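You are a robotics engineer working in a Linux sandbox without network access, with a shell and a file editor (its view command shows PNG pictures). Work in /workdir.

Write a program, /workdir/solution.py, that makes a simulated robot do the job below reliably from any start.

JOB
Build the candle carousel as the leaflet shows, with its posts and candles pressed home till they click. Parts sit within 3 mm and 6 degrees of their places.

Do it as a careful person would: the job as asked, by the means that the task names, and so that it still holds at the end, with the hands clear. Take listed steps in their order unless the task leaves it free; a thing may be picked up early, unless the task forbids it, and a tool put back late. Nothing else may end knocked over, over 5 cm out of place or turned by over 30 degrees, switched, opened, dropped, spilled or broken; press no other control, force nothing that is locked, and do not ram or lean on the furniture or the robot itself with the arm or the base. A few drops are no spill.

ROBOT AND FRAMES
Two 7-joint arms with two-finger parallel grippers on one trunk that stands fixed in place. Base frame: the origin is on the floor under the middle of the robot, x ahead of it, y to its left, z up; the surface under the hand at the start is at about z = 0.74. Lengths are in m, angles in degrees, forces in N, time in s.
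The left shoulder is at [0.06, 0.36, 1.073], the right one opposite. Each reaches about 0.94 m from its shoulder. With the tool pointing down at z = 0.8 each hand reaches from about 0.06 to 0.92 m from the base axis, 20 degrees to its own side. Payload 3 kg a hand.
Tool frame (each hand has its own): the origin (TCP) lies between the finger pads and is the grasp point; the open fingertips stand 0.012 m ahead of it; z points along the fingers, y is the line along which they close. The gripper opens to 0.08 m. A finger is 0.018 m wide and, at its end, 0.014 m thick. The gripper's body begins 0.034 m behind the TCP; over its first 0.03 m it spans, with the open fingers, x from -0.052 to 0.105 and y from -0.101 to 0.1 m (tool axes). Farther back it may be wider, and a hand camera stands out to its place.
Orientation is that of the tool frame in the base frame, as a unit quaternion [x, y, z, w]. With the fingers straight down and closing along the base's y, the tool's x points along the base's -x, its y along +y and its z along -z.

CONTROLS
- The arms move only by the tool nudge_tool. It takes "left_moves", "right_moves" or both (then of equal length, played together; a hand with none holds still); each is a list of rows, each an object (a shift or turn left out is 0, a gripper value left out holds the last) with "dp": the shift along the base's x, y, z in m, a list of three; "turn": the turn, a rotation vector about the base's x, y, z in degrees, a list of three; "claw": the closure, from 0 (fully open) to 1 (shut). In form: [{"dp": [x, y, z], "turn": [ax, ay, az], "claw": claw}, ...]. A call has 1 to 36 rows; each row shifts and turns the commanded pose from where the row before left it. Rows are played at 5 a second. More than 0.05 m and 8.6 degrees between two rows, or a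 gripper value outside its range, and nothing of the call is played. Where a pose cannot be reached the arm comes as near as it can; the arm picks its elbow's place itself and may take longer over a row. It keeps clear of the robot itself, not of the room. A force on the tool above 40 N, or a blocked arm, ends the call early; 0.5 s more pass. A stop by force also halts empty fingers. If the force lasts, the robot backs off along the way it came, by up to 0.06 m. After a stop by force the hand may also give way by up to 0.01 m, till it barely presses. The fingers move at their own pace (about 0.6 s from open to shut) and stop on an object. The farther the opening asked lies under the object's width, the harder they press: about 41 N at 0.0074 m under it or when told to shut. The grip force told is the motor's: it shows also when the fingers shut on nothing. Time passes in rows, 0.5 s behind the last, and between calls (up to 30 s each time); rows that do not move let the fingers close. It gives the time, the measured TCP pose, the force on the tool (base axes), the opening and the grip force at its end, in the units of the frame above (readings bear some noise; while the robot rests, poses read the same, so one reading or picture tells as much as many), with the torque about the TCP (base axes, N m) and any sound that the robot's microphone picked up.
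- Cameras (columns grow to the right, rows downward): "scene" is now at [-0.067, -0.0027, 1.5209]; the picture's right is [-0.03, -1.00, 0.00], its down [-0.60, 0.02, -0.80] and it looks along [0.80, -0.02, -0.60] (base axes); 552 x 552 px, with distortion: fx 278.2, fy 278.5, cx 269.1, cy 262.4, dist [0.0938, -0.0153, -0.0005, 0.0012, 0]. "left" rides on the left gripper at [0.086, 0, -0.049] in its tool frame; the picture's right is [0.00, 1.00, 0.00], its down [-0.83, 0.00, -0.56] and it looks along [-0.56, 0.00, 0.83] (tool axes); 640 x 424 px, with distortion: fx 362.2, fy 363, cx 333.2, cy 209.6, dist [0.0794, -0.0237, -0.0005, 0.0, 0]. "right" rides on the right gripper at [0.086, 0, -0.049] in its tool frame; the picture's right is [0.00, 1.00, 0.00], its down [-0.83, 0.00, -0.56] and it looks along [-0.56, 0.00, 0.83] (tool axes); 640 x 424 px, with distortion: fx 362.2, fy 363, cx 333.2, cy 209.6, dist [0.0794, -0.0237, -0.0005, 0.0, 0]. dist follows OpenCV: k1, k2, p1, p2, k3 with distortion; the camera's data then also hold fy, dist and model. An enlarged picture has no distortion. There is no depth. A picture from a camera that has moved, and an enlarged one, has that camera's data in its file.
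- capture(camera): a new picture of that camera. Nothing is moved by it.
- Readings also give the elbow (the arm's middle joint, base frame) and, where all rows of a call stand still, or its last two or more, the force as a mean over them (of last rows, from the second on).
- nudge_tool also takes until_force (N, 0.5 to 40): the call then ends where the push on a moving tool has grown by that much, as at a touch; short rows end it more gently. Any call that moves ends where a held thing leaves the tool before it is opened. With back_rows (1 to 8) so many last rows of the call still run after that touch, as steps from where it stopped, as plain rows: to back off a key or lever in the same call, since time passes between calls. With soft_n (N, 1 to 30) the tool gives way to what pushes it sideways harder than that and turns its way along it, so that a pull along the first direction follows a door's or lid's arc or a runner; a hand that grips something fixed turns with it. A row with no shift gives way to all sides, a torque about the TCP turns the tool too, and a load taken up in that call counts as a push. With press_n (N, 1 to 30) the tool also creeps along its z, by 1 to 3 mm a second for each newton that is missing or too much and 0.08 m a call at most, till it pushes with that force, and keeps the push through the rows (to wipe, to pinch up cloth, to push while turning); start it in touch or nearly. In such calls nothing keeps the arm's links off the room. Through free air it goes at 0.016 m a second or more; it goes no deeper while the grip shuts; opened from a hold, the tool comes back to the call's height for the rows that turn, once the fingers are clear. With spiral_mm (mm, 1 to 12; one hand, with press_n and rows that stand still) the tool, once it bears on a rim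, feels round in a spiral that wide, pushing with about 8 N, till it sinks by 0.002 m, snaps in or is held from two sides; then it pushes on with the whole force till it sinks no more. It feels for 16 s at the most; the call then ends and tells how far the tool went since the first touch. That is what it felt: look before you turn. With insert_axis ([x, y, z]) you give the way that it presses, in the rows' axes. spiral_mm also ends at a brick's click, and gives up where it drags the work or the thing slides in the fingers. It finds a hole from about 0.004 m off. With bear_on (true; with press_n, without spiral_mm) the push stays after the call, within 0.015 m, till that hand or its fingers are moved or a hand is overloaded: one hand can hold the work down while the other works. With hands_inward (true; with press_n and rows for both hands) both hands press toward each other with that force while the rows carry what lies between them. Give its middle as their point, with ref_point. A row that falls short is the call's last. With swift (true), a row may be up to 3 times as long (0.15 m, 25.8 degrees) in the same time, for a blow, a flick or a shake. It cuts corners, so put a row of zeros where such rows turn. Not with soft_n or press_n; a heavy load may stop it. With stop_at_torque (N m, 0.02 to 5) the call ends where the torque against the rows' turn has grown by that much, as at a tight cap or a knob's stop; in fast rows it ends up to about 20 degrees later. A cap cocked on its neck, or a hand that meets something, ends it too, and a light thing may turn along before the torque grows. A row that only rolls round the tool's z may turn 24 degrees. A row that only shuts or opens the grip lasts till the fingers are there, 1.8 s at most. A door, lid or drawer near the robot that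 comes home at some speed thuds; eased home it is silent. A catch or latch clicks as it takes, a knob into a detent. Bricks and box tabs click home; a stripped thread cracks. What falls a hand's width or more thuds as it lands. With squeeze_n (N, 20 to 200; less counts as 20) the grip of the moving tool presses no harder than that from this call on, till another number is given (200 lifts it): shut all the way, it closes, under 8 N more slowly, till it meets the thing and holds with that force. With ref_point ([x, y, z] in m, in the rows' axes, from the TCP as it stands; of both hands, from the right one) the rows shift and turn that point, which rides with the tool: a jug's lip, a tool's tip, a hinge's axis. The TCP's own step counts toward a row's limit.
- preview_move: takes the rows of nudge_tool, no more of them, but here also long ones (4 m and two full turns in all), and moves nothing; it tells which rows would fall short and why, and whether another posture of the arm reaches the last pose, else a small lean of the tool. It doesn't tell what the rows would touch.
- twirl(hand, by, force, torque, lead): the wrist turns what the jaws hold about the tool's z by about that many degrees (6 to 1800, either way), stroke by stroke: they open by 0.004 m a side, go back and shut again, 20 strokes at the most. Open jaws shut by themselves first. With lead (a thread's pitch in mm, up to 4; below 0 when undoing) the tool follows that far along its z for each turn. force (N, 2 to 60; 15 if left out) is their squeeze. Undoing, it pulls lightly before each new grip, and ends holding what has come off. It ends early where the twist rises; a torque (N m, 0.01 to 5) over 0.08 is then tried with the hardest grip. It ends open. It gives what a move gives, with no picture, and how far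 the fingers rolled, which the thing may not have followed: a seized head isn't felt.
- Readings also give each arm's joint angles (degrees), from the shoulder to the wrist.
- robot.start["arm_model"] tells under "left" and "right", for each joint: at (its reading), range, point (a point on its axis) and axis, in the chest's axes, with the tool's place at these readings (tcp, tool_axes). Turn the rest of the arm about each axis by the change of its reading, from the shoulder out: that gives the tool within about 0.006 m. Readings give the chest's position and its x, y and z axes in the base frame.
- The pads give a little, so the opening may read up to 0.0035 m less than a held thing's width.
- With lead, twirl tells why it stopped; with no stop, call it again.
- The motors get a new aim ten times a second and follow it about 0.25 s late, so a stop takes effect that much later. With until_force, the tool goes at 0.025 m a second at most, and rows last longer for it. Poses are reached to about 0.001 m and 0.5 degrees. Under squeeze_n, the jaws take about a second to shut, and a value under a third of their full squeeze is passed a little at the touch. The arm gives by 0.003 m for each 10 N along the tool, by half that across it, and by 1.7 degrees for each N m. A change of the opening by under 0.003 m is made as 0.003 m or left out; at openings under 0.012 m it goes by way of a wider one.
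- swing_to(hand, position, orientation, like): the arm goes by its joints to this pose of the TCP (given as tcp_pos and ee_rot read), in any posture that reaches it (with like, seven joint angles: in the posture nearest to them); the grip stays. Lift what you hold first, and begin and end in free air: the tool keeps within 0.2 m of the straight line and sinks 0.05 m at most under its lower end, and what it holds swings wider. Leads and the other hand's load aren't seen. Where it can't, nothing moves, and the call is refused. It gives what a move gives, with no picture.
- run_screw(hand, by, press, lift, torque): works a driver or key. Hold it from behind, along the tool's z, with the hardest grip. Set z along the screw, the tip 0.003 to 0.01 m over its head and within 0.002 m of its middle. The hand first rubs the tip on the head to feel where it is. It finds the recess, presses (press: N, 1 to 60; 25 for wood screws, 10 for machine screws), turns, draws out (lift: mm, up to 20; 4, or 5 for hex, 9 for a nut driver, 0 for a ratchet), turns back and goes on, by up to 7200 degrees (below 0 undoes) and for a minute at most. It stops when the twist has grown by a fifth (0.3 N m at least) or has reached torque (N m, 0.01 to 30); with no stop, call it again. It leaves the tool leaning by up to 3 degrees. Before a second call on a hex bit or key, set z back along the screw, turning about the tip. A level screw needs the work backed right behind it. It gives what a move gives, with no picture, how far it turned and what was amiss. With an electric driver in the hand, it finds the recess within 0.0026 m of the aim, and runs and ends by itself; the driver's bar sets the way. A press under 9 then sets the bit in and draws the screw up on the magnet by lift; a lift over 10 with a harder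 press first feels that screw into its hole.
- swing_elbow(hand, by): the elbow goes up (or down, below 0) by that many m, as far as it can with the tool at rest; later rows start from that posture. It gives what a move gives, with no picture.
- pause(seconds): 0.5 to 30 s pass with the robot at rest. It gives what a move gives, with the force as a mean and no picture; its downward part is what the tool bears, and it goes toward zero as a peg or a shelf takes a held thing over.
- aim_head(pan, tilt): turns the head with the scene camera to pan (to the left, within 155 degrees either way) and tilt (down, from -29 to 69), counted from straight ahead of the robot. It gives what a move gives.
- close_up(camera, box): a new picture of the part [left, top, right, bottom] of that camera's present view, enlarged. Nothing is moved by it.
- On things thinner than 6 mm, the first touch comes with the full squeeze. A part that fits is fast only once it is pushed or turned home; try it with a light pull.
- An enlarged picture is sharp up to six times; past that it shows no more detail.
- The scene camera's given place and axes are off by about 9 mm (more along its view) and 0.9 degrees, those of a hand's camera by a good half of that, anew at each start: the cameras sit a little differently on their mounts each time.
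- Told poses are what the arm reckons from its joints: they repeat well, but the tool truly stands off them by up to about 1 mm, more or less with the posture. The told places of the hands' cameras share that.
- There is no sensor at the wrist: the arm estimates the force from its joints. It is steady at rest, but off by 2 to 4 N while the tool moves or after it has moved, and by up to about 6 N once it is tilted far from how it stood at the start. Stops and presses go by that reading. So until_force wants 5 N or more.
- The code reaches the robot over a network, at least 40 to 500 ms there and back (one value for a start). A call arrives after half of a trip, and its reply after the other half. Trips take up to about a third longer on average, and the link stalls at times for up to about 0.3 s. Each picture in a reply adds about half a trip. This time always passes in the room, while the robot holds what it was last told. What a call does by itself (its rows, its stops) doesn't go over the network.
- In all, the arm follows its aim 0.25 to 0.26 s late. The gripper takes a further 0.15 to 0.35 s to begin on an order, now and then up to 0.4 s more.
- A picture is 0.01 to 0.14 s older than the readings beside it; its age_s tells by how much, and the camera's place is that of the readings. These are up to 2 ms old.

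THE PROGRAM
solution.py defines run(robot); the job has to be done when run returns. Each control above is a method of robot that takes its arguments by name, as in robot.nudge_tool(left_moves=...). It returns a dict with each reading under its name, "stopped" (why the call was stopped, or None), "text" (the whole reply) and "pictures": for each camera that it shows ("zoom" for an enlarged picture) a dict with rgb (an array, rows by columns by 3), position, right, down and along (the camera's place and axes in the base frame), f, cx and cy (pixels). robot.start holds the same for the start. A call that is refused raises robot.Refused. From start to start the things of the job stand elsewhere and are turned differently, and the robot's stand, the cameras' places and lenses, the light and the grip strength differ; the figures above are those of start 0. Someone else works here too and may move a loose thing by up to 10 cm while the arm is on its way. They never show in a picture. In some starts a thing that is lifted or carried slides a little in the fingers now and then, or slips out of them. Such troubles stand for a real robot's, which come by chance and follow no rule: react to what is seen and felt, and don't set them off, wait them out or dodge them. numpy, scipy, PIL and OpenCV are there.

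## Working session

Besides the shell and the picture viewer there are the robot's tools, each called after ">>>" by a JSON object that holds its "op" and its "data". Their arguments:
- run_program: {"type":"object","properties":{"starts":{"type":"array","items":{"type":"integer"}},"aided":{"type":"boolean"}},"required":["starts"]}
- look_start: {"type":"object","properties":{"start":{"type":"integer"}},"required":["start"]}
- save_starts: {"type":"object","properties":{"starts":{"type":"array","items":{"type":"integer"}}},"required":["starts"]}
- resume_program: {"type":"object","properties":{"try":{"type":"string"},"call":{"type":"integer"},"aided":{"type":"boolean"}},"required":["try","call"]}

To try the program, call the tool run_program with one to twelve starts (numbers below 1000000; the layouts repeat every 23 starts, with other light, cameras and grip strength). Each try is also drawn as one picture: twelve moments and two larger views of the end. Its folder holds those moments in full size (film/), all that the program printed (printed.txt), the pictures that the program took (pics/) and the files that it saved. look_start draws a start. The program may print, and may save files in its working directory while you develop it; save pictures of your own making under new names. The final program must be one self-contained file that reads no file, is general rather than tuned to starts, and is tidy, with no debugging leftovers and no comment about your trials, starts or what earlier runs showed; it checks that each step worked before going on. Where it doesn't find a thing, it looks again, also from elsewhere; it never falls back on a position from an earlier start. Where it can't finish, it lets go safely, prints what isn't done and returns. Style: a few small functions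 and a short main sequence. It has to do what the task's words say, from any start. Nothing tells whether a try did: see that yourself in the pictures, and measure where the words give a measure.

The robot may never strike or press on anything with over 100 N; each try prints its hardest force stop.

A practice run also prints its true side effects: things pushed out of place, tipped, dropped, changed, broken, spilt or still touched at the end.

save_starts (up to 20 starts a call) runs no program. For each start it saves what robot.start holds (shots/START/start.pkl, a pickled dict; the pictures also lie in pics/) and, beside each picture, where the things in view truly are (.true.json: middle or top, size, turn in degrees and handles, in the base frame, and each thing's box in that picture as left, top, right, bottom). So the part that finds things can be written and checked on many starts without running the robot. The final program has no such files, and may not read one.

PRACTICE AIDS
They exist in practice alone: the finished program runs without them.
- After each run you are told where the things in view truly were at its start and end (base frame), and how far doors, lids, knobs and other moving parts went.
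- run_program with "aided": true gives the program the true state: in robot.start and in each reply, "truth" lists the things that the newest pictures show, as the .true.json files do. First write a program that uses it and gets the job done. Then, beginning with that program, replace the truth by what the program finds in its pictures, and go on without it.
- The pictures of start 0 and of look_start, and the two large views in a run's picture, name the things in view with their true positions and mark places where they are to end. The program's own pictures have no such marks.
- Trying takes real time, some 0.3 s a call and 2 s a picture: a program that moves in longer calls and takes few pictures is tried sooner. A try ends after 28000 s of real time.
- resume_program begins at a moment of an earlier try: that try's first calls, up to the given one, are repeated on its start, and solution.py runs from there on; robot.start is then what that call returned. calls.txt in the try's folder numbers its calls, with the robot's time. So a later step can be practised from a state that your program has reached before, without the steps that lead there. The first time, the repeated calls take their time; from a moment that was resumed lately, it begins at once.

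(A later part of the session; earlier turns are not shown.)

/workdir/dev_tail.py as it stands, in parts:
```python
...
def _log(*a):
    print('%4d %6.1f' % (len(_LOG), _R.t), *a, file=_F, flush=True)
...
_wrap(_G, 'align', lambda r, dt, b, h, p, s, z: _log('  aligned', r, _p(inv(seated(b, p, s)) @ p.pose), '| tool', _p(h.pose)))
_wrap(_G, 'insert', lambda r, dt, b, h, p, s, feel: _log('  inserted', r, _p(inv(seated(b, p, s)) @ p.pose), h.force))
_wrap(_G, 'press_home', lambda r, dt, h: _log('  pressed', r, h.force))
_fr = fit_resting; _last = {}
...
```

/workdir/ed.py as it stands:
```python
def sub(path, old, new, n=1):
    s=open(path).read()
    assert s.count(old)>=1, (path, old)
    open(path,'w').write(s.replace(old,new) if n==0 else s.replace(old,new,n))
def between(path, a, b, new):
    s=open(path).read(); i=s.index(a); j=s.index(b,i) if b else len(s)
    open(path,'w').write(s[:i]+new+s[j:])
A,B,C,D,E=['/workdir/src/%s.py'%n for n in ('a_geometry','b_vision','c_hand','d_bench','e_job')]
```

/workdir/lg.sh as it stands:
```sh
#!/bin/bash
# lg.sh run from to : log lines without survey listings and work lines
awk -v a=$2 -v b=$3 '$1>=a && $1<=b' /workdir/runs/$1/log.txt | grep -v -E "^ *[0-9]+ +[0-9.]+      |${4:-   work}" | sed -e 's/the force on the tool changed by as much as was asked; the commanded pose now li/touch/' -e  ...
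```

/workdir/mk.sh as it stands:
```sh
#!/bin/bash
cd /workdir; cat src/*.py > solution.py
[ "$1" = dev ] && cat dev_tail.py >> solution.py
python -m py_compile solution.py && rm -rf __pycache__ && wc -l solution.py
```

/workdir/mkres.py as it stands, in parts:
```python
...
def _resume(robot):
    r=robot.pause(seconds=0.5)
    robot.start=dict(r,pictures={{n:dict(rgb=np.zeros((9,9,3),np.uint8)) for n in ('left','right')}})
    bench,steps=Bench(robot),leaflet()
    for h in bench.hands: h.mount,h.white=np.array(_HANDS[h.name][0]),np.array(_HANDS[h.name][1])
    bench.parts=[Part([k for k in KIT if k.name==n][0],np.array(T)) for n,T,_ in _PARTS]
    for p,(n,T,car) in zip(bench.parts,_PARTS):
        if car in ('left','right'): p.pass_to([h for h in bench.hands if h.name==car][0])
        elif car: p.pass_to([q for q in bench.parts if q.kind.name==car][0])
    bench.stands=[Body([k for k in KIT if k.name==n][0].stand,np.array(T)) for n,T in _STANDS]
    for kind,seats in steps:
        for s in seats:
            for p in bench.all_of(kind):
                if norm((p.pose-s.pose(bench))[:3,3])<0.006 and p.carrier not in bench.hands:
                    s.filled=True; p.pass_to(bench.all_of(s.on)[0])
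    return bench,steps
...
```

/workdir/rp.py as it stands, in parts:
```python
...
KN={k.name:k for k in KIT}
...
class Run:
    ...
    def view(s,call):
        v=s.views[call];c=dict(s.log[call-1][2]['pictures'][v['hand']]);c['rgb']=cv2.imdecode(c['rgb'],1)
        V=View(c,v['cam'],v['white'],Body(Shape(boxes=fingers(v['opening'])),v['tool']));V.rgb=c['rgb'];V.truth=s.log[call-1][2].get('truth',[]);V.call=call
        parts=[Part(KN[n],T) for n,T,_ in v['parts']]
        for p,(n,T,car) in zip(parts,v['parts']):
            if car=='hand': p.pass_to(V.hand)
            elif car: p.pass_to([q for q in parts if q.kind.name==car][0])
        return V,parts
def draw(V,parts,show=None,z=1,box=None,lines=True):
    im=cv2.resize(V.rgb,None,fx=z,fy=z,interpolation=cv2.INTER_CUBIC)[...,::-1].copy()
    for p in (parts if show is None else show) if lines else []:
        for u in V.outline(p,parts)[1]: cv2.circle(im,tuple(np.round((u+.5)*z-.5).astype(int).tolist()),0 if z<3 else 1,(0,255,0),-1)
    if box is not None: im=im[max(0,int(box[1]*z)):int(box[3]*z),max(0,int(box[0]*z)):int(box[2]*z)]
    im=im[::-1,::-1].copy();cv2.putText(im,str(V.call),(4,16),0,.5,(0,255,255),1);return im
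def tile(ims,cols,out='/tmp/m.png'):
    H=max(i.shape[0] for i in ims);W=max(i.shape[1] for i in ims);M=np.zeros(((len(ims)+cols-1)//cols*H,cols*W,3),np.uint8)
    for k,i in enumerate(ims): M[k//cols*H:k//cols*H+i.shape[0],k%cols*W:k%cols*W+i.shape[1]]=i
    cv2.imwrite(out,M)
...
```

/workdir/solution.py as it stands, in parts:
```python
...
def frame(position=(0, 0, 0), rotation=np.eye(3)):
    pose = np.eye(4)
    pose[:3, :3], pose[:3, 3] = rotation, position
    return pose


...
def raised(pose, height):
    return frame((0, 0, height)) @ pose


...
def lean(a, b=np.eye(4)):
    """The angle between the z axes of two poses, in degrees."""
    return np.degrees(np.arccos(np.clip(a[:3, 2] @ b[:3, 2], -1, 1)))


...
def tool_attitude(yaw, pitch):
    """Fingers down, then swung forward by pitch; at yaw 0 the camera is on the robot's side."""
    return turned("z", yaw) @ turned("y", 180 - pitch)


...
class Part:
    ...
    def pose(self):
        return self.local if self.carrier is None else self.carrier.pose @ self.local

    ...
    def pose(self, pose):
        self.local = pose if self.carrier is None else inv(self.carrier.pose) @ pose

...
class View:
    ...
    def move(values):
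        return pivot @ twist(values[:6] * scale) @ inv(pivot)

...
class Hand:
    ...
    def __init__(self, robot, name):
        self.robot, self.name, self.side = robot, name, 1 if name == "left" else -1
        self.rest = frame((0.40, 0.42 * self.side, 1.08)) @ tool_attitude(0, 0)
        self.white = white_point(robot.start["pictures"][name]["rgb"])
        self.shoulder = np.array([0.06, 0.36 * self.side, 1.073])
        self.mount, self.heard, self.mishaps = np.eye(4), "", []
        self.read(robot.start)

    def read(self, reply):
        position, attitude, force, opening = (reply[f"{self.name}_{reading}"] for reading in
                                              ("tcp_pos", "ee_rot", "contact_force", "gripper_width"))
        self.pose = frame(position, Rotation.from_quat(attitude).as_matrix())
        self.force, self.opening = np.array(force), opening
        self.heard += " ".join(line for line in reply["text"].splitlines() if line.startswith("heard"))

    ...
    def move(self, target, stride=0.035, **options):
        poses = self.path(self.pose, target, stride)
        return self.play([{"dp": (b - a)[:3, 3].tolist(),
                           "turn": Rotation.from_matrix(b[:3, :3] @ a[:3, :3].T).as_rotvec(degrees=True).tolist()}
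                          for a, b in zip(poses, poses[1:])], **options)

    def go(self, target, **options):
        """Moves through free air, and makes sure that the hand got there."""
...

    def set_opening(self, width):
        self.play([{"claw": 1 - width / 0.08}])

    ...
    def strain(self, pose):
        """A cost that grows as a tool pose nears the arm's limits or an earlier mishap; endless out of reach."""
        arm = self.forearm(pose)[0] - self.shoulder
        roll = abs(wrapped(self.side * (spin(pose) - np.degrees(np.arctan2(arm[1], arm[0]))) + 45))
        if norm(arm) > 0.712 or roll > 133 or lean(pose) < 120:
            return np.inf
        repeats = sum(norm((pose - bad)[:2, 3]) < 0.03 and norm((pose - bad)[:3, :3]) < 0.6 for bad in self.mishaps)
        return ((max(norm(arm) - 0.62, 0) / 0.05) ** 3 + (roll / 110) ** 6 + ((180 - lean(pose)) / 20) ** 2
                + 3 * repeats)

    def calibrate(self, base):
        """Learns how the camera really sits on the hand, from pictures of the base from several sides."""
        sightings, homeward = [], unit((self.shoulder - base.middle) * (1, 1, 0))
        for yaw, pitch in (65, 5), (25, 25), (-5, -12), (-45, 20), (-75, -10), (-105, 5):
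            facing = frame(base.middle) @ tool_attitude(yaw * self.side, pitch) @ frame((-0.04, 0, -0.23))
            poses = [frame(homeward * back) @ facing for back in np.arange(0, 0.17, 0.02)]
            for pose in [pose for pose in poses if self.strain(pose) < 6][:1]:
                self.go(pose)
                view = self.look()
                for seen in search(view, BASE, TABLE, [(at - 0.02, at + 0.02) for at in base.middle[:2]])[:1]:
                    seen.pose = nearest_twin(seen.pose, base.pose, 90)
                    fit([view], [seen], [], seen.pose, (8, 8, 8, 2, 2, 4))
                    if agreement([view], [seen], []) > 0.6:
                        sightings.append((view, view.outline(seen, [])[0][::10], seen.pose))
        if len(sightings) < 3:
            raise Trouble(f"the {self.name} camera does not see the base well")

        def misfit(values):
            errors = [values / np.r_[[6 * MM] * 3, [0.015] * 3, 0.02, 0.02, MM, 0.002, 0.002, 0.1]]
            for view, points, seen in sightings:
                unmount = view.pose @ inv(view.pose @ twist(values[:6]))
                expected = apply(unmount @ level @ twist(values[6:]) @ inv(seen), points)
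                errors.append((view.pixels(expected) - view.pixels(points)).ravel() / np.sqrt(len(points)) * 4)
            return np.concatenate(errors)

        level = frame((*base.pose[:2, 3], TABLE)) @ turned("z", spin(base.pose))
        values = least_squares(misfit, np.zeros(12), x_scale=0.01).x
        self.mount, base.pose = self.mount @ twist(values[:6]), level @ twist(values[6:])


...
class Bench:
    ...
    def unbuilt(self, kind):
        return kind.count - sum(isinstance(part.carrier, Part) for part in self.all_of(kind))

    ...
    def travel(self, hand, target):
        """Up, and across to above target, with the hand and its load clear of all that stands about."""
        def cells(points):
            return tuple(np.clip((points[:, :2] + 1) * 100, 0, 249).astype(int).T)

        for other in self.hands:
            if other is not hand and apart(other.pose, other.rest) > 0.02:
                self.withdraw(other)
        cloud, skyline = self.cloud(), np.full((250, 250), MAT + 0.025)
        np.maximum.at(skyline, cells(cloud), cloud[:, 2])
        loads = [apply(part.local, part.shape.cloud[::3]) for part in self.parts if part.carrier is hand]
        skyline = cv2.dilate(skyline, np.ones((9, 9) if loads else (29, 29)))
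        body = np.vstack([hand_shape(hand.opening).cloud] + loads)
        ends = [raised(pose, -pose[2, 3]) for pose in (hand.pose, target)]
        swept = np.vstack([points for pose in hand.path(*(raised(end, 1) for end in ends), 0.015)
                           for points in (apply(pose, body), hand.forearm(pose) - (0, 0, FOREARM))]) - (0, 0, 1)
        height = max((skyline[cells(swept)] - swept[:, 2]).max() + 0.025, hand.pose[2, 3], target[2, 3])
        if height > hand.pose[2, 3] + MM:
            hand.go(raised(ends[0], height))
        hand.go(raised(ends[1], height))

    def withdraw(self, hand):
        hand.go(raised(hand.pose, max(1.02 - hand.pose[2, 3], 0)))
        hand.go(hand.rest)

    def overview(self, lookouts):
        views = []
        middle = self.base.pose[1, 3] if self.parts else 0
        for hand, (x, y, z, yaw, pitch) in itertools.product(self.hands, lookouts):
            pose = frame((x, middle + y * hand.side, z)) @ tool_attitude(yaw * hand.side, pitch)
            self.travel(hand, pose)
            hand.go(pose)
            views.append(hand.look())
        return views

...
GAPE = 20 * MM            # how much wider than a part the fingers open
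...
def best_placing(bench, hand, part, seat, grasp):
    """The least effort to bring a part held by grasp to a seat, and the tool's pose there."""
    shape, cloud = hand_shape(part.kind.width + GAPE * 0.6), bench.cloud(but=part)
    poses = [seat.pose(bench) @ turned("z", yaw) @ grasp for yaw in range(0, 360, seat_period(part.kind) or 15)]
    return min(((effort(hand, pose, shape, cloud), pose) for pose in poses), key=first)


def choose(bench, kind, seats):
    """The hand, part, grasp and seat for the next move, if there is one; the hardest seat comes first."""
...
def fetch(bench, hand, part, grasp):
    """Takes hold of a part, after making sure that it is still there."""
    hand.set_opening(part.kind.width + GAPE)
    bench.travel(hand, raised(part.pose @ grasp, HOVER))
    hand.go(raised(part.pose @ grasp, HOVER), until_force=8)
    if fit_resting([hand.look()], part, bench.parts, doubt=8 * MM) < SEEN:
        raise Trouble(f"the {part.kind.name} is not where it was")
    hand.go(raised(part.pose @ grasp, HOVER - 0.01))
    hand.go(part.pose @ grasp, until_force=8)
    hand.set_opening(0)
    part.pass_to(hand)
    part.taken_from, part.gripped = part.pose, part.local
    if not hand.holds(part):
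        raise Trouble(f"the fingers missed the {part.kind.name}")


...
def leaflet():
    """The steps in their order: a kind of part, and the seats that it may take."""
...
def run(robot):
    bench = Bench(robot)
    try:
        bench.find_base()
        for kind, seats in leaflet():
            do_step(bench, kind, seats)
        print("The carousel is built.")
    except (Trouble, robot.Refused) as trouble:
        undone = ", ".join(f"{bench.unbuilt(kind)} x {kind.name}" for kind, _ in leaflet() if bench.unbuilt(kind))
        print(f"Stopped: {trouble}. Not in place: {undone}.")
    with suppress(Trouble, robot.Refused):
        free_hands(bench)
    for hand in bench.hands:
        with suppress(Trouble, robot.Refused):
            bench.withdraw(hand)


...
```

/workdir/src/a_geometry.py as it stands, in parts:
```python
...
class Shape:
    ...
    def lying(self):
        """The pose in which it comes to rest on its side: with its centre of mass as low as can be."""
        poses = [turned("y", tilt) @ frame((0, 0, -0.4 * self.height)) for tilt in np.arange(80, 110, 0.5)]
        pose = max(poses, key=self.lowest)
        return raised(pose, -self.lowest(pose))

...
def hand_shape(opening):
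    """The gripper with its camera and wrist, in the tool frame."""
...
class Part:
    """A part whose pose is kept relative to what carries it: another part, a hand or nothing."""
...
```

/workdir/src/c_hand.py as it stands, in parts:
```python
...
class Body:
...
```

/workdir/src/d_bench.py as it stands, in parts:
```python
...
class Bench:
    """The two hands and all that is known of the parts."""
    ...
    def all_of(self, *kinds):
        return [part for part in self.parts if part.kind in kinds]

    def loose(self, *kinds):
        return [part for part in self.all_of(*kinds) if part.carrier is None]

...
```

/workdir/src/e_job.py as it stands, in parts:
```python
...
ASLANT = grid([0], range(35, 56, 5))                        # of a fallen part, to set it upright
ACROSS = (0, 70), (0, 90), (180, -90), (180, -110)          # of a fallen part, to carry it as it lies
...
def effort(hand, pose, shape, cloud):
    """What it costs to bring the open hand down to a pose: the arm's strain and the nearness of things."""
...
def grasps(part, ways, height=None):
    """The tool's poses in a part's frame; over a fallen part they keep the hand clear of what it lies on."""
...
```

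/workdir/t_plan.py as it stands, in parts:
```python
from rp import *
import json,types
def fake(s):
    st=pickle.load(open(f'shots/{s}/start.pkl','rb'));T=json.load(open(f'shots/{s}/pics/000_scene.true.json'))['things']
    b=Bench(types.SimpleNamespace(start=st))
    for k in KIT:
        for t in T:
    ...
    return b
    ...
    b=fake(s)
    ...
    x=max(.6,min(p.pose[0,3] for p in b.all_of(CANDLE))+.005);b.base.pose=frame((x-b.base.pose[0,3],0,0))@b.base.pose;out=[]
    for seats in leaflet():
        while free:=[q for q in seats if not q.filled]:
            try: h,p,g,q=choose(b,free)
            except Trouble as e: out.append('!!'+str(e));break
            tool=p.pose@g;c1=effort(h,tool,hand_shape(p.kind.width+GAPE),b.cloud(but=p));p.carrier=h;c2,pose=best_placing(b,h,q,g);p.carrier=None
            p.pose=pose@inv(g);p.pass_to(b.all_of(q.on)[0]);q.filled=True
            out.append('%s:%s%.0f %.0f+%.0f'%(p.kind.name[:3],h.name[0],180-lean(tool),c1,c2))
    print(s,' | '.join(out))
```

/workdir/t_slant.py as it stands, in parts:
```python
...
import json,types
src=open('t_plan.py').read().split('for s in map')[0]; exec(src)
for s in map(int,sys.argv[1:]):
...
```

```bash
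cd /workdir && python - <<'EOF'
from ed import *
sub(C,"self.rest = frame((0.40, 0.42 * self.side, 1.08)) @ tool_attitude(0, 0)\n",'''self.rest = frame((0.30, 0.66 * self.side, 1.10)) @ tool_attitude(0, 0)
        self.posture = robot.start[f"{name}_joint angles"]
''')
sub(C,'''        position, attitude, force, opening = (reply[f"{self.name}_{reading}"] for reading in
                                              ("tcp_pos", "ee_rot", "contact_force", "gripper_width"))
        self.pose = frame(position, Rotation.from_quat(attitude).as_matrix())
        self.force, self.opening = np.array(force), opening
''','''        position, attitude, joints, self.opening = (reply[f"{self.name}_{reading}"] for reading in
                                                    ("tcp_pos", "ee_rot", "joint angles", "gripper_width"))
        self.pose = frame(position, Rotation.from_quat(attitude).as_matrix())
        self.twisted = max(abs(joints[0]), abs(joints[2])) > 75
''')
sub(C,'''    def set_opening(self, width):''','''    def park(self):
        """Goes up and aside, where the other arm has no business, and untwists the shoulder."""
        self.go(raised(self.pose, max(1.02 - self.pose[2, 3], 0)))
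        self.move(self.rest)
        with suppress(self.robot.Refused):
            self.read(self.robot.swing_to(hand=self.name, position=self.rest[:3, 3].tolist(),
                                          orientation=[0, 1, 0, 0], like=self.posture))
        self.go(self.rest)

    def set_opening(self, width):''')
sub(C,'''        if norm(arm) > 0.712 or roll > 133 or lean(pose) < 120:
''','''        across = 0.6 - self.side * pose[1, 3]
        if norm(arm) > 0.712 or roll > 133 or lean(pose) < 120 or across > 1.02:
''')
sub(C,"                + 3 * repeats)","                + 2 * max(across, 0) ** 2 + 3 * repeats)")
sub(C,"self.strain(pose) < 6]","self.strain(pose) < 7]")
between(D,"    def withdraw(self, hand):","    def overview","")
sub(D,"self.withdraw(other)","other.park()")
sub(E,"bench.withdraw(hand)","hand.park()")
sub(E,'''    hand.set_opening(part.kind.width + GAPE)
    bench.travel''','''    if hand.twisted:
        hand.park()
    hand.set_opening(part.kind.width + GAPE)
    bench.travel''')
T='/workdir/dev_tail.py'
sub(T,"@ p.pose), h.force))","@ p.pose)))")
sub(T,"_log('  pressed', r, h.force)","_log('  pressed', r)")
sub('/workdir/mkres.py',"h.mount,h.white=","h.posture=[5,-10,5,135,0,57,10]; h.mount,h.white=")
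sub('/workdir/mk.sh','python -m','[ -n "$2" ] && echo "_DROP.update($2)" >> solution.py\npython -m')
s=open('t_plan.py').read()
s=s.replace("for seats in leaflet():\n        while free:=[q for q in seats if not q.filled]:\n            try: h,p,g,q=choose(b,free)\n            except Trouble as e: out.append('!!'+str(e));break","for kind,seats in leaflet():\n        while b.unbuilt(kind):\n            try: h,p,g,q=choose(b,kind,[q for q in seats if not q.filled])\n            except TypeError as e: out.append('!!'+kind.name);break").replace("best_placing(b,h,q,g)","best_placing(b,h,p,q,g)").replace("h.name[0],180-lean(tool),c1,c2))","h.name[0],180-lean(tool),c1,c2)+(' y%.0f'%(tool[1,3]*100) if tool[1,3]*h.side<0 else ''))")
open('t_plan.py','w').write(s)
EOF
python t_plan.py 0 1 2 3 4 5 6 7 8 9 10 11
```

```text
0 tur:l0 0+1 | fir:l0 0+1 | fir:l10 2+1 | sno:l0 0+1 | pos:l10 1+1 | pos:l10 1+1 | pos:l10 1+1 | pos:l10 1+1 | cro:l0 0+1 | spi:l0 0+5 | can:r10 0+5 | can:l10 1+2 y-17 | can:r10 0+2 | can:r10 1+2 | van:r0 0+1
1 tur:l0 0+1 | fir:l20 4+2 | fir:l20 6+2 | sno:l0 0+1 | pos:l20 2+2 | pos:l20 2+2 | pos:l20 3+2 | pos:l20 2+2 | cro:l0 0+1 | spi:l0 0+5 | can:l10 2+5 y-17 | can:l20 3+1 y-23 | can:r10 0+2 | can:r10 0+2 | van:r0 1+1
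2 tur:l0 1+1 | fir:l0 0+1 | fir:l30 4+4 | sno:l0 0+1 | pos:l10 1+1 | pos:l10 1+1 | pos:l10 1+1 | pos:l10 1+1 | cro:l0 0+1 | spi:l0 0+5 | can:l10 2+2 y-22 | can:r10 0+3 | can:r10 0+2 | can:r10 0+2 | van:r0 0+1
3 tur:l0 0+1 | fir:l0 0+1 | fir:l10 4+1 | sno:l10 2+2 | pos:l0 0+1 | pos:l0 0+1 | pos:l0 0+1 | pos:l0 1+1 | cro:l0 0+1 | spi:l0 0+6 | can:r10 0+3 | can:l10 2+2 y-21 | can:r10 0+2 | can:r10 0+2 | van:r0 0+1
4 tur:l0 0+1 | fir:l0 0+1 | fir:l0 0+1 | sno:l0 0+1 | pos:l0 0+1 | pos:l0 0+1 | pos:l0 0+0 | pos:l0 0+0 | cro:l0 0+0 | spi:l0 0+5 | can:l10 1+3 y-7 | can:r10 0+3 | can:l10 1+2 y-13 | can:r10 1+2 | van:r10 1+1
5 tur:l0 1+1 | fir:l0 0+1 | fir:l20 6+2 | sno:l0 0+1 | pos:l0 0+1 | pos:l0 0+1 | pos:l0 0+0 | pos:l0 0+0 | cro:l0 0+1 | spi:l0 0+5 | can:l10 1+3 y-14 | can:l10 2+2 y-20 | can:r10 0+3 | can:r10 0+2 | van:r0 0+1
6 tur:l0 0+1 | fir:l0 0+1 | fir:l10 2+1 | sno:l0 0+1 | pos:l20 2+2 | pos:l20 2+2 | pos:l20 3+2 | pos:l20 3+2 | cro:l0 0+1 | spi:l0 0+5 | can:r10 0+4 | can:l10 2+2 y-18 | can:r10 0+2 | can:r10 1+2 | van:r0 0+1
7 tur:l0 0+1 | fir:l0 0+1 | fir:l0 0+1 | sno:l0 0+1 | pos:l0 0+1 | pos:l0 0+1 | pos:l0 0+1 | pos:l10 1+1 | cro:l0 0+1 | spi:l0 0+5 | can:l10 2+3 y-20 | can:l10 2+2 y-26 | can:r10 0+2 | can:r10 0+2 | van:r0 0+1
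8 tur:l0 1+1 | fir:l10 1+1 | fir:l10 3+1 | sno:l0 0+1 | pos:l20 2+2 | pos:l20 2+2 | pos:l20 2+1 | pos:l20 2+1 | cro:l0 0+1 | spi:l0 0+5 | can:l10 1+3 y-13 | can:l10 2+2 y-19 | can:r10 0+3 | can:r10 1+2 | van:r10 1+1
9 tur:l0 1+1 | fir:l0 0+1 | fir:l10 0+2 | sno:l0 0+1 | pos:l10 1+1 | pos:l10 1+1 | pos:l10 1+1 | pos:l10 0+1 | cro:l0 0+0 | spi:l0 0+5 | can:l10 1+3 y-7 | can:l10 1+2 y-13 | can:l10 2+2 y-19 | can:r10 0+2 | van:r10 1+1
10 tur:l0 0+1 | fir:l0 0+1 | fir:l0 0+1 | sno:l0 0+1 | pos:l0 0+1 | pos:l0 0+1 | pos:l0 0+0 | pos:l0 1+0 | cro:l0 0+1 | spi:l0 0+5 | can:l10 1+3 y-12 | can:l10 1+2 y-18 | can:r10 0+3 | can:r10 1+2 | van:r0 0+1
11 tur:l0 1+1 | fir:l0 0+1 | fir:l10 7+1 | sno:l0 0+1 | pos:l20 2+2 | pos:l20 2+2 | pos:l20 3+2 | pos:l20 2+2 | cro:l0 0+1 | spi:l0 0+5 | can:l10 1+4 y-15 | can:l20 2+1 y-21 | can:r10 0+2 | can:r10 0+2 | van:r0 0+1
```

```bash
cd /workdir && ./mk.sh dev "{'turntable':1,'fir':1,'snowman':1,'post':2,'cross':1,'spindle':1,'candle':2,'vane wheel':1}"
```

```text
1275 solution.py
```

>>> {"op": "run_program", "data": {"starts": [5,6], "aided": true}}

```text
start 5: the program ran to its end; ended at 864 s after 486 calls; force stops 1, the hardest at 40 N; side effects: none; picture: runs/018_start5/film.png
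truly, at the start (base frame, m): carousel base middle [0.67, 0.065, 0.758], turned -90.0 degrees; carousel turntable middle [0.627, 0.252, 0.761], turned -86.0 degrees; wooden snowman middle [0.558, 0.394, 0.773], turned -90.0 degrees; wooden fir middle [0.725, 0.444, 0.773], turned 88.0 degrees; wooden fir middle [0.523, 0.303, 0.773], turned -86.0 degrees; top cross middle [0.642, 0.396, 0.758], turned -86.0 degrees; brass spindle middle [0.541, 0.23, 0.821], turned -86.0 degrees; vane wheel middle [0.673, -0.175, 0.769], turned 78.0 degrees; turned post middle [0.764, 0.434, 0.804], turned -86.0 degrees; turned post middle [0.769, 0.375, 0.804], turned -86.0 degrees; turned post middle [0.773, 0.315, 0.804], turned -86.0 degrees; turned post middle [0.777, 0.255, 0.804], turned -86.0 degrees; slim candle middle [0.501, -0.137, 0.781], turned -85.0 degrees; slim candle middle [0.506, -0.197, 0.781], turned -85.0 degrees; slim candle middle [0.512, -0.256, 0.781], turned -85.0 degrees; slim candle middle [0.518, -0.316, 0.781], turned -85.0 degrees
truly, at the end (base frame, m): carousel base middle [0.6, 0.066, 0.758], turned -90.0 degrees; carousel turntable middle [0.6, 0.066, 0.779], turned -118.0 degrees; wooden snowman middle [0.567, 0.336, 0.757], turned 149.0 degrees; wooden fir middle [0.601, 0.035, 0.797], turned 61.0 degrees; wooden fir middle [0.626, 0.082, 0.797], turned 171.0 degrees; top cross middle [0.642, 0.396, 0.758], turned -86.0 degrees; brass spindle middle [0.541, 0.231, 0.821], turned -86.0 degrees; vane wheel middle [0.673, -0.175, 0.769], turned 78.0 degrees; turned post middle [0.764, 0.434, 0.804], turned -86.0 degrees; turned post middle [0.769, 0.375, 0.804], turned -86.0 degrees; turned post middle [0.773, 0.315, 0.804], turned -86.0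 degrees; turned post middle [0.777, 0.255, 0.804], turned -86.0 degrees; slim candle middle [0.501, -0.137, 0.781], turned -85.0 degrees; slim candle middle [0.506, -0.197, 0.781], turned -85.0 degrees; slim candle middle [0.512, -0.256, 0.781], turned -85.0 degrees; slim candle middle [0.518, -0.316, 0.781], turned -85.0 degrees
Trying again: dropped on purpose.
Trying again: dropped on purpose.
Trying again: dropped on purpose.
Trying again: the right hand was stopped on its way.
Trying again: no hand can bring a snowman to its seat.
Trying again: no hand can bring a snowman to its seat.
Trying again: no hand can bring a snowman to its seat.
Trying again: no hand can bring a snowman to its seat.
Trying again: no hand can bring a snowman to its seat.
Trying again: no hand can bring a snowman to its seat.
Trying again: no hand can bring a snowman to its seat.
Trying again: no hand can bring a snowman to its seat.
Stopped: too many tries with a snowman. Not in place: 1 x snowman, 4 x post, 1 x cross, 1 x spindle, 4 x candle, 1 x vane wheel.

start 6: the program ran to its end; ended at 757 s after 348 calls; force stops 0; side effects: carousel figure1 is still touched; picture: runs/018_start6/film.png
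truly, at the start (base frame, m): carousel base middle [0.737, -0.002, 0.758], turned -86.0 degrees; carousel turntable middle [0.724, 0.2, 0.761], turned -86.0 degrees; wooden snowman middle [0.638, 0.358, 0.773], turned -46.0 degrees; wooden fir middle [0.615, 0.313, 0.773], turned -86.0 degrees; wooden fir middle [0.803, 0.195, 0.773], turned 84.0 degrees; top cross middle [0.75, 0.362, 0.758], turned -133.0 degrees; brass spindle middle [0.638, 0.178, 0.821], turned -86.0 degrees; vane wheel middle [0.73, -0.267, 0.769], turned -87.0 degrees; turned post middle [0.861, 0.383, 0.804], turned -86.0 degrees; turned post middle [0.865, 0.323, 0.804], turned -86.0 degrees; turned post middle [0.87, 0.263, 0.804], turned -86.0 degrees; turned post middle [0.874, 0.204, 0.804], turned -86.0 degrees; slim candle middle [0.591, -0.185, 0.781], turned -89.0 degrees; slim candle middle [0.592, -0.245, 0.781], turned -89.0 degrees; slim candle middle [0.592, -0.305, 0.781], turned -89.0 degrees; slim candle middle [0.593, -0.365, 0.781], turned -89.0 degrees
truly, at the end (base frame, m): carousel base middle [0.661, 0.011, 0.758], turned -86.0 degrees; carousel turntable middle [0.661, 0.011, 0.779], turned -132.0 degrees; wooden snowman middle [0.638, 0.358, 0.773], turned -46.0 degrees; wooden fir middle [0.603, 0.1, 0.991], turned -65.0 degrees; wooden fir middle [0.691, 0.021, 0.797], turned 57.0 degrees; top cross middle [0.75, 0.362, 0.758], turned -133.0 degrees; brass spindle middle [0.639, 0.18, 0.821], turned -86.0 degrees; vane wheel middle [0.73, -0.267, 0.769], turned -87.0 degrees; turned post middle [0.861, 0.383, 0.804], turned -86.0 degrees; turned post middle [0.865, 0.323, 0.804], turned -86.0 degrees; turned post middle [0.87, 0.263, 0.804], turned -86.0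 degrees; turned post middle [0.874, 0.204, 0.804], turned -86.0 degrees; slim candle middle [0.591, -0.185, 0.781], turned -89.0 degrees; slim candle middle [0.592, -0.245, 0.781], turned -89.0 degrees; slim candle middle [0.592, -0.305, 0.781], turned -89.0 degrees; slim candle middle [0.593, -0.365, 0.781], turned -89.0 degrees
Trying again: the base is not where it was.
Trying again: dropped on purpose.
Trying again: dropped on purpose.
Trying again: the fir is not seen in the fingers.
Trying again: the left hand does not reach its aim.
Trying again: the left hand does not reach its aim.
Trying again: the left hand does not reach its aim.
Trying again: the left hand does not reach its aim.
Trying again: the left hand does not reach its aim.
Trying again: the left hand does not reach its aim.
Trying again: the left hand does not reach its aim.
Stopped: too many tries with a fir. Not in place: 1 x fir, 1 x snowman, 4 x post, 1 x cross, 1 x spindle, 4 x candle, 1 x vane wheel.
```

```bash
cd /workdir; python ev.py 018_start5 018_start6 | grep -v "tilt [0-6]$" | cut -c1-150; ./lg.sh 018_start5 100 330 "   work|   held|aligned" | head -60
```

```text
== 018_start5
109 ** SLID carousel turntable [ 0.5 -0.5 0. ] tilt 0->3 z 889 w 21.2
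110 -> ['heard: thud'] [0.6281, 0.2459, 0.9015] [-0.1, 0.8, 0.1] 0.0502
175 -> ['heard: thud'] [0.5409, 0.2903, 0.9044] [1.0, 1.5, -1.1] 0.0497
258 ** SLID wooden snowman [-1. -0.6 0.3] tilt 0->3 z 859 w 23.0
259 ** FELL wooden snowman [ 8.1 -48.9 -102.2] now [567. 336. 757.] tilt 98
286 -> stopped in row 13 (right hand): the force on the tool passed its limit at 40 N (the readings are from after
286 TROUBLE in fetch the right hand was stopped on its way
310 TROUBLE in choose_detour no hand can bring a snowman to its seat
334 TROUBLE in choose_detour no hand can bring a snowman to its seat
358 TROUBLE in choose_detour no hand can bring a snowman to its seat
382 TROUBLE in choose_detour no hand can bring a snowman to its seat
406 TROUBLE in choose_detour no hand can bring a snowman to its seat
430 TROUBLE in choose_detour no hand can bring a snowman to its seat
454 TROUBLE in choose_detour no hand can bring a snowman to its seat
478 TROUBLE in choose_detour no hand can bring a snowman to its seat
486 END cpu 274
== 018_start6
86 TROUBLE in fetch the base is not where it was
123 ** SLID carousel base [-2.5 -0.6 -0.6] tilt 0->0 z 758 w 20.4
139 -> ['heard: thud'] [0.7421, 0.2144, 0.9008] [-1.1, -0.4, -0.3] 0.05
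201 ** SLID wooden fir [ 0.4 0.6 -0. ] tilt 0->3 z 840 w 18.9
202 ** FELL wooden fir [ 26.9 -46.2 -84.1] now [638. 265. 756.] tilt 100
304 ** SLID wooden fir [0.3 1.2 0.6] tilt 99->3 z 984 w 19.2
317 TROUBLE in measure_held the fir is not seen in the fingers
318 ** SLID wooden fir [ 0.2 -0.5 -0.1] tilt 3->17 z 982 w 19.2
335 ** SLID wooden fir [ 0. 0.2 -0.6] tilt 17->20 z 976 w 19.2
348 END cpu 224
 104 215.7 rest turntable moved [-0.6 -0. 0.8] lean 0.2 0.90 vs truth [ 0.2 0.6 -0.8]
 107 220.8 fetched [627.2 252.6 745.2] lean 0.2 spin 64 vs truth [ 0.2 0.6 -0.8] w 21.2 local [-0. 0.1 28.5] lean 179.9 spin 150
 109 223.0 DROPPING turntable [629.8 246.4 873.3] lean 3.2 spin 64
 110 224.1 -> ['heard: thud'] [0.6281, 0.2459, 0.9015] [-0.1, 0.8, 0.1] 0.0502
 135 255.4 survey 4 views 2s
 135 255.4 base at [601. 65.7 738.3] lean 0.3 spin 0
 135 255.4 CHOOSE 1s left turntable [630. 247.6 744.5] lean 0.2 spin 65 | tool [629.9 247.5 772.5] lean 170.1 spin -25 | seat [ 0 0 24]
 144 281.8 rest turntable moved [-1.1 -0.3 0.9] lean 0.1 0.87 vs truth [-0.2 0.3 -0.7]
 147 287.0 fetched [628.8 247.3 745.3] lean 0.1 spin 64 vs truth [-0.2 0.3 -0.7] w 21.2 local [-4.1 -0.1 27.3] lean 170.3 spin -90
 159 303.0 inserted True [ 0.1 0.3 -0.1] lean 0.1 spin -0
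 163 306.6 rest turntable moved [-0.2 0.3 -0.1] lean 0.2 0.86 vs truth [-0.4 0.6 -0.4]
 163 306.6 DONE turntable
 163 306.6 CHOOSE 2s left fir [522.9 303.2 744.6] lean 0.1 spin -0 | tool [522.9 303.2 776.6] lean 179.9 spin -75 | seat [31. 0. 6.]
 169 318.1 rest fir moved [ 0.1 -0.4 -0.1] lean 0.0 0.78 vs truth [-0. -0.2 -1. ]
 172 322.8 fetched [523. 302.8 744.5] lean 0.0 spin -0 vs truth [-0. -0.2 -2. ] w 19.6 local [ 0.1 -0.1 31.5] lean 179.9 spin -75
 174 324.9 DROPPING fir [540.3 290.1 872.7] lean 0.1 spin -0
 175 326.1 -> ['heard: thud'] [0.5409, 0.2903, 0.9044] [1.0, 1.5, -1.1] 0.0497
 200 356.9 survey 4 views 7s
 200 356.9 base at [601.3 65.9 738.3] lean 0.3 spin 0
 200 356.9 CHOOSE 2s left fir [540.6 291.2 745.5] lean 0.0 spin 0 | tool [540.6 291.2 777.5] lean 170.0 spin -45 | seat [31. 0. 6.]
 209 387.2 rest fir moved [-0.1 -0.4 -0. ] lean 0.0 0.76 vs truth [-0.5 -0.1 -0. ]
 212 392.1 fetched [540.5 290.9 745.5] lean 0.0 spin -0 vs truth [ 0.5 0.9 -1. ] w 19.3 local [ 5.6 0.4 31.9] lean 169.8 spin -45
 221 407.9 inserted True [-0. 0.1 -1.9] lean 0.1 spin -0
 225 411.0 rest fir moved [-0.3 0.1 0.4] lean 0.0 0.70 vs truth [-0.1 0. 0.4]
 225 411.0 DONE fir
 225 411.0 CHOOSE 1s left fir [722.7 444. 747.1] lean 0.0 spin 0 | tool [722.7 444. 779.1] lean 170.0 spin -60 | seat [-15.5 -26.8 6. ]
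 231 423.0 rest fir moved [ 0.9 0.4 -0.5] lean 0.0 0.76 vs truth [-1.4 0.4 1.1]
 234 427.6 fetched [723.6 444.4 746.6] lean 0.0 spin 0 vs truth [-0.4 1.4 0.1] w 19.6 local [ 5.8 0.3 31.3] lean 170.1 spin -60
 243 441.2 inserted True [ 0.1 0.9 -1.3] lean 0.3 spin -0
 247 444.4 rest fir moved [0.4 0.1 0. ] lean 0.0 0.69 vs truth [ 0.1 0.2 -0.2]
 247 444.4 DONE fir
 247 444.4 CHOOSE 1s left snowman [557. 394. 746.1] lean 0.1 spin 0 | tool [557. 393.9 771.1] lean 179.9 spin -90 | seat [-15.5 26.8 6. ]
 253 456.3 rest snowman moved [ 0.7 0.2 -0.9] lean 0.1 0.86 vs truth [-0.3 0.2 -0.8]
 256 461.6 fetched [557.7 394.1 745.2] lean 0.1 spin 0 vs truth [-0.3 0.2 -0.8] w 23.0 local [-0.4 0.2 24.8] lean 179.8 spin -90
 258 463.5 DROPPING snowman [559.4 384.5 831.5] lean 3.3 spin -0
 284 494.8 survey 4 views 9s
 284 494.8 base at [601. 65.6 738.7] lean 0.2 spin 0
 284 494.8 CHOOSE 1s right snowman [ 840. -558.5 745.3] lean 0.0 spin 0 | tool [ 840. -558.5 770.3] lean 160.0 spin -15 | seat [-15.5 26.8 6. ]
 286 509.1 -> row 13 (right hand): the force on the tool passed its limit at 40 N (the readings are from after th [] [0.798, -0.5223, 1.0519] [-4.2, -0.8, 3.8] 0.0439
 286 509.1 TROUBLE in fetch the right hand was stopped on its way
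 310 544.1 survey 4 views 84s
 310 544.1 base at [601. 65.7 738.4] lean 0.2 spin 0
 310 544.1 CHOOSE none
 310 544.1 TROUBLE in choose_detour no hand can bring a snowman to its seat
```

```bash
cd /workdir && ./lg.sh 018_start6 190 300 "   work|aligned" | head -40
```

```text
 190 446.9 rest turntable moved [ 0.3 -0.3 0. ] lean 0.2 0.87 vs truth [ 0.4 -0.7 0.1]
 190 446.9 DONE turntable
 190 446.9 CHOOSE 2s left fir [617.7 312.7 745.7] lean 0.0 spin -0 | tool [617.7 312.7 777.7] lean 180.0 spin -90 | seat [31. 0. 6.]
 196 460.1 rest fir moved [-1.6 -0.3 -0.1] lean 0.1 0.77 vs truth [ 1.1 -0.6 0. ]
 199 465.6 fetched [616.2 312.4 745.5] lean 0.1 spin -0 vs truth [ 1.1 -0.6 -1. ] w 18.9 local [-0.1 -0. 32.5] lean 179.7 spin -90
 201 468.4 DROPPING fir [611.6 308.9 811.6] lean 2.3 spin -0
 227 506.8 survey 4 views 23s
 227 506.8 base at [661.9 11.1 740.9] lean 0.2 spin 4
 227 506.8 CHOOSE 1s left fir [801.2 195.3 746.8] lean 0.0 spin 0 | tool [801.2 195.3 778.8] lean 170.0 spin 45 | seat [31. 0. 6.]
 236 558.4 rest fir moved [ 1.5 -0.7 -0.3] lean 0.0 0.72 vs truth [-0.3 -0.4 1. ]
 239 563.9 fetched [802.7 194.6 746.5] lean 0.0 spin 0 vs truth [ 0.7 -1.4 0. ] w 19.6 local [ 5.9 0.2 31.4] lean 170.0 spin 45
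 243 568.7 held [ 5.8 0.2 31.9] lean 170.2 spin 45 0.63 w 19.6 vs truth [-0.4 -0.6 0.2] 0.2s
 246 574.6 held [ 5.9 0.2 31.8] lean 170.1 spin 45 0.61 w 19.6 vs truth [ 0.2 -0.7 -0.4] 0.5s
 249 577.6 held [ 5.9 0.2 31.8] lean 170.1 spin 45 0.57 w 19.6 vs truth [ 0.2 -0.4 -0.1] 0.5s
 251 580.9 inserted True [ 0.1 0.1 -1.4] lean 0.0 spin 0
 255 584.3 rest fir moved [ 0.4 0.2 -0.3] lean 0.0 0.66 vs truth [ 0.4 -0.8 0.1]
 255 584.3 DONE fir
 255 584.3 CHOOSE none
 255 584.3 DETOUR 5s left fir [627.8 288.8 759. ] lean 97.0 spin -64 | tool [635.1 274.2 759.5] lean 173.0 spin -64 | to [609.4 326.4 760.6] lean 100.0 spin -150
 261 602.0 rest fir moved [-2.8 0. 0.8] lean 97.6 0.59 vs truth [0.3 0. 0.2]
 264 608.5 fetched [625.1 288.8 759.9] lean 97.6 spin -61 vs truth [0.3 0. 0.2] w 24.4 local [16.5 -0.2 2.7] lean 90.0 spin -0
 267 619.5 -> row 4 (left hand): touch [] [0.5956, 0.3175, 0.76] [0.0, -0.6, 0.8] 0.0244
 290 656.2 survey 4 views 3s
 290 656.2 CHOOSE 1s left fir [608. 328.7 760.1] lean 99.3 spin -149 | tool [580.9 312.5 762. ] lean 135.7 spin -149 | seat [-15.5 26.8 6. ]
 299 685.9 rest fir moved [-1. -0.1 -0.2] lean 98.7 0.80 vs truth [ 0.7 -0.4 -0.3]
```

```bash
cd /workdir && grep -E "^ *(284|310) .*snowman" runs/018_start5/log.txt | cut -c1-150; ./lg.sh 018_start6 300 348 "   work|aligned" | head -24; python - <<'EOF'
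from rp import *
R=Run('018_start6')
for c in range(303,326):
    n,k,o=R.log[c-1]
    if 'left_tcp_pos' in o: print(c,n,[len(b) for a,b in k.items() if 'moves' in a],np.array(o['left_tcp_pos'])*1e3,np.array(o['left_joint angles']).round(),[l[:170] for l in o['text'].split('\n') if 'out of reach' in l])
ims=[draw(*R.view(c)) for c in R.views if 305<c<318]
R=Run('018_start5');print([c for c in R.views if 260<c<312])
ims+=[draw(*R.view(c)) for c in R.views if 275<c<285][-1:]
tile(ims,2)
EOF
```

```text
 284  494.8      snowman [ 840.  -558.5  745.3] lean 0.0 spin 0 0.70 vs truth [ 273.  -894.5   15.3]
 284  494.8 CHOOSE 1s right snowman [ 840.  -558.5  745.3] lean 0.0 spin 0 | tool [ 840.  -558.5  770.3] lean 160.0 spin -15 | seat [-15.5  26.8   6. 
 310  544.1      snowman [562.6 363.  760.3] lean 97.7 spin -80 0.86 vs truth [ 0.1  0.6 -0.3]
 310  544.1 TROUBLE in choose_detour no hand can bring a snowman to its seat
 302 691.5 fetched [607. 328.6 759.8] lean 98.7 spin -149 vs truth [-2.3 -1.4 -1.3] w 19.2 local [21.4 -0.3 23.8] lean 124.6 spin 0
 310 708.0 inspected [25.1 0.3 24.1] lean 124.0 spin -1 0.83 vs truth [-0.4 -0.7 0.4] 4.7s
 317 724.5 TROUBLE in measure_held the fir is not seen in the fingers
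 317 724.5 TROUBLE in put the fir is not seen in the fingers
 348 756.4 END cpu 224
303 nudge_tool [7] [580.1 312.1 990.7] [ 14.  -4.  -8. 143. -81.  25. -71.] []
304 nudge_tool [24] [494.1  79.3 991.1] [-56. -33. 109. 149.  62. -19.  -0.] []
305 nudge_tool [1] [491.9  80.2 991.3] [-56. -33. 109. 149.  62. -20.  -0.] []
306 nudge_tool [17] [492.7  80.2 991.2] [-55. -34. 108. 149.  63. -18.  -0.] []
307 nudge_tool [2] [492.7  80.  991.2] [-55. -34. 108. 149.  63. -18.  -0.] []
309 nudge_tool [2] [492.7  80.  991.2] [-55. -34. 108. 149.  63. -18.  -0.] []
311 nudge_tool [1] [492.7  79.9 991.2] [-55. -34. 108. 149.  63. -18.  -0.] []
312 nudge_tool [17] [492.6  80.1 991.2] [-55. -34. 108. 149.  63. -18.  -0.] []
313 swing_to [] [492.7  80.1 991.2] [-55. -34. 108. 149.  63. -18.  -0.] []
314 nudge_tool [1] [492.7  80.  991.2] [-55. -34. 108. 149.  63. -18.  -0.] []
315 nudge_tool [5] [632.3  33.9 990.8] [-123.  -24.  148.  131.  -17.  -30.   24.] []
316 nudge_tool [2] [632.8  34.2 990.6] [-123.  -24.  148.  131.  -17.  -30.   24.] []
318 nudge_tool [21] [621.9  82.1 990.8] [-152.  -26.  163.  102. -120.  -33.   98.] ['left hand out of reach, approached as far as the arm can: row 4 (row 4: joint 3, 6 at its end (1 is at the shoulder); short by 0.005 m and 3.0 degrees)']
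319 nudge_tool [18] [621.3  82.5 990.1] [-152.  -26.  163.  102. -120.  -33.   98.] ['left hand out of reach, approached as far as the arm can: row 1 (row 1: joint 3, 6 at its end (1 is at the shoulder); short by 0.012 m and 7.0 degrees)']
320 nudge_tool [18] [620.6  83.3 990.2] [-152.  -26.  163.  102. -121.  -33.   98.] ['left hand out of reach, approached as far as the arm can: row 1 (row 1: joint 3, 6 at its end (1 is at the shoulder); short by 0.012 m and 7.0 degrees)']
321 nudge_tool [18] [619.6  84.3 989.5] [-152.  -25.  163.  103. -120.  -33.   98.] ['left hand out of reach, approached as far as the arm can: row 1 (row 1: joint 3, 6 at its end (1 is at the shoulder); short by 0.012 m and 7.0 degrees)']
322 nudge_tool [18] [618.9  85.2 989.1] [-152.  -25.  162.  103. -121.  -33.   98.] ['left hand out of reach, approached as far as the arm can: row 1 (row 1: joint 3, 6 at its end (1 is at the shoulder); short by 0.012 m and 7.0 degrees)']
323 nudge_tool [18] [618.7  86.2 989.1] [-152.  -25.  162.  103. -121.  -33.   98.] ['left hand out of reach, approached as far as the arm can: row 1 (row 1: joint 3, 6 at its end (1 is at the shoulder); short by 0.012 m and 7.0 degrees)']
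324 nudge_tool [18] [617.5  86.9 988.3] [-151.  -25.  162.  103. -122.  -33.   98.] ['left hand out of reach, approached as far as the arm can: row 1 (row 1: joint 3, 6 at its end (1 is at the shoulder); short by 0.012 m and 7.0 degrees)']
325 nudge_tool [17] [616.6  87.9 988.4] [-151.  -25.  162.  103. -122.  -33.   98.] ['left hand out of reach, approached as far as the arm can: row 1 (row 1: joint 3, 6 at its end (1 is at the shoulder); short by 0.012 m and 7.0 degrees)']
[268, 272, 280, 284, 294, 298, 306, 310]
```

View /tmp/m.png

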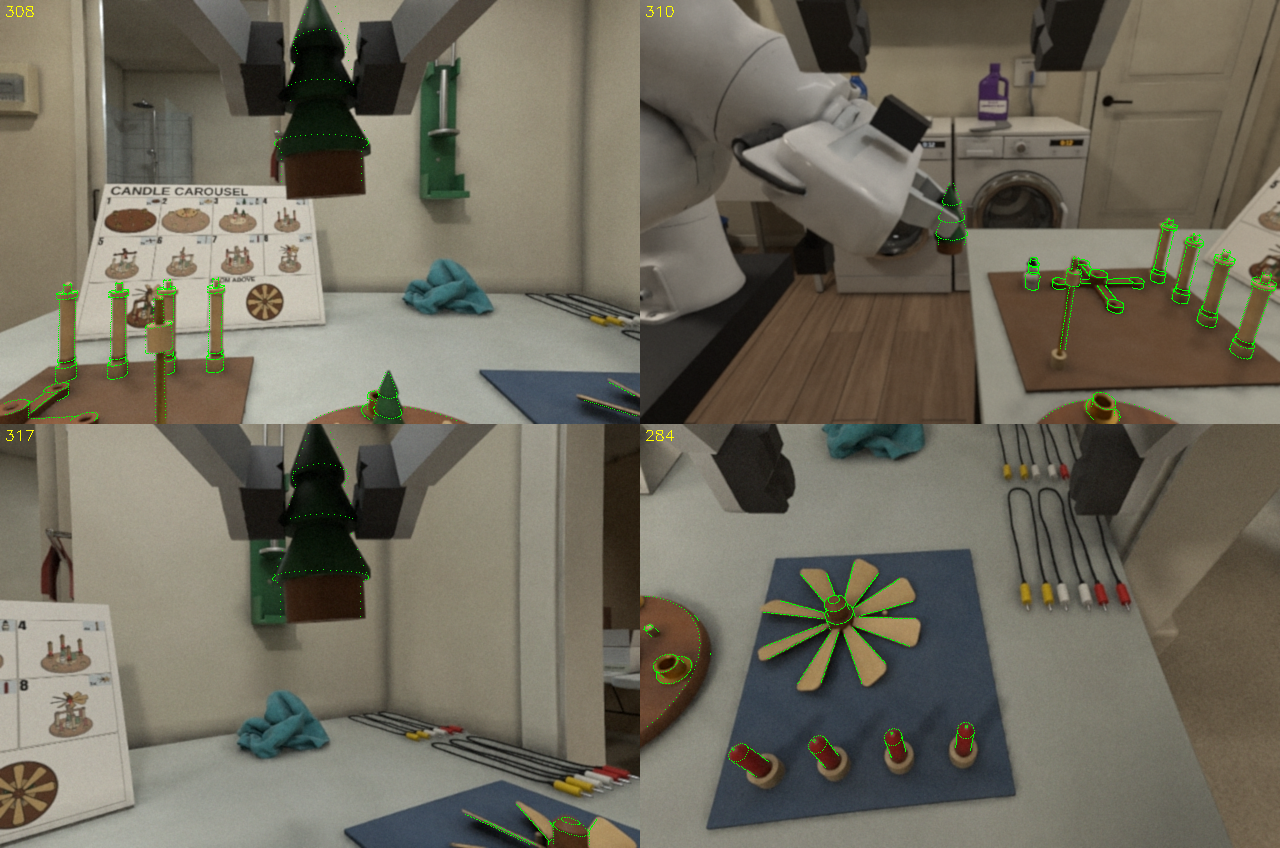

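```bash
cd /workdir && cat > t_det.py <<'EOF'
from rp import *
import types
def bench_at(R,call):
    V,parts=R.view(call);b=Bench(types.SimpleNamespace(start=R.start));b.parts=parts
    b.stands=[Body(KN[n].stand,T) for n,T in R.views[call]['stands']]
    steps=leaflet()
    for kind,seats in steps:
        for s in seats:
            for p in b.all_of(kind):
                if p.carrier is not None and norm((p.pose-s.pose(b))[:3,3])<0.006: s.filled=True
    return b,dict(steps),V
if __name__=='__main__':
    R=Run(sys.argv[1]);b,steps,V=bench_at(R,int(sys.argv[2]));kind=KN[sys.argv[3]];part=[p for p in b.loose(kind) if p.fallen][0]
    shape,cloud=hand_shape(kind.width+GAPE),b.cloud(but=part)
    for h in b.hands:
        print(h.name,'aslant',[(int(pi),round(h.strain(part.pose@g),1),round(effort(h,part.pose@g,shape,cloud),1)) for y,pi,g in grasps(part,ASLANT)])
        print(h.name,'across',[(s,int(pi),round(effort(h,part.pose@g,shape,cloud),1)) for s in (.3,.5,.7) for y,pi,g in grasps(part,ACROSS,s*kind.shape.height)])
        laid=Part(kind,kind.shape.lying())
        print(h.name,'place',[(int(pi),[round(best_placing(b,h,part,s,g)[0],1) for s in steps[kind] if not s.filled]) for y,pi,g in grasps(laid,ASLANT)])
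    tile([draw(V,b.parts,z=2)],1)
EOF
python t_det.py 018_start5 322 snowman 2>&1 | sed 's/np.float64//g' || python -c "
from rp import *
print([c for c in Run('018_start5').views if 310<c<340])"
```

```text
left aslant [(40, (8.5), inf), (45, (7.1), inf), (50, (5.8), inf), (55, (4.7), inf)]
left across [(0.3, 70, inf), (0.3, 90, inf), (0.3, -90, inf), (0.3, -110, inf), (0.5, 70, inf), (0.5, 90, inf), (0.5, -90, inf), (0.5, -110, inf), (0.7, 70, inf), (0.7, 90, inf), (0.7, -90, inf), (0.7, -110, inf)]
left place [(40, [(6.8)]), (45, [(7.7)]), (50, [(8.7)]), (55, [inf])]
right aslant [(40, inf, inf), (45, inf, inf), (50, inf, inf), (55, inf, inf)]
right across [(0.3, 70, inf), (0.3, 90, inf), (0.3, -90, inf), (0.3, -110, inf), (0.5, 70, inf), (0.5, 90, inf), (0.5, -90, inf), (0.5, -110, inf), (0.7, 70, inf), (0.7, 90, inf), (0.7, -90, inf), (0.7, -110, inf)]
right place [(40, [(7.5)]), (45, [(8.9)]), (50, [(10.0)]), (55, [inf])]
```

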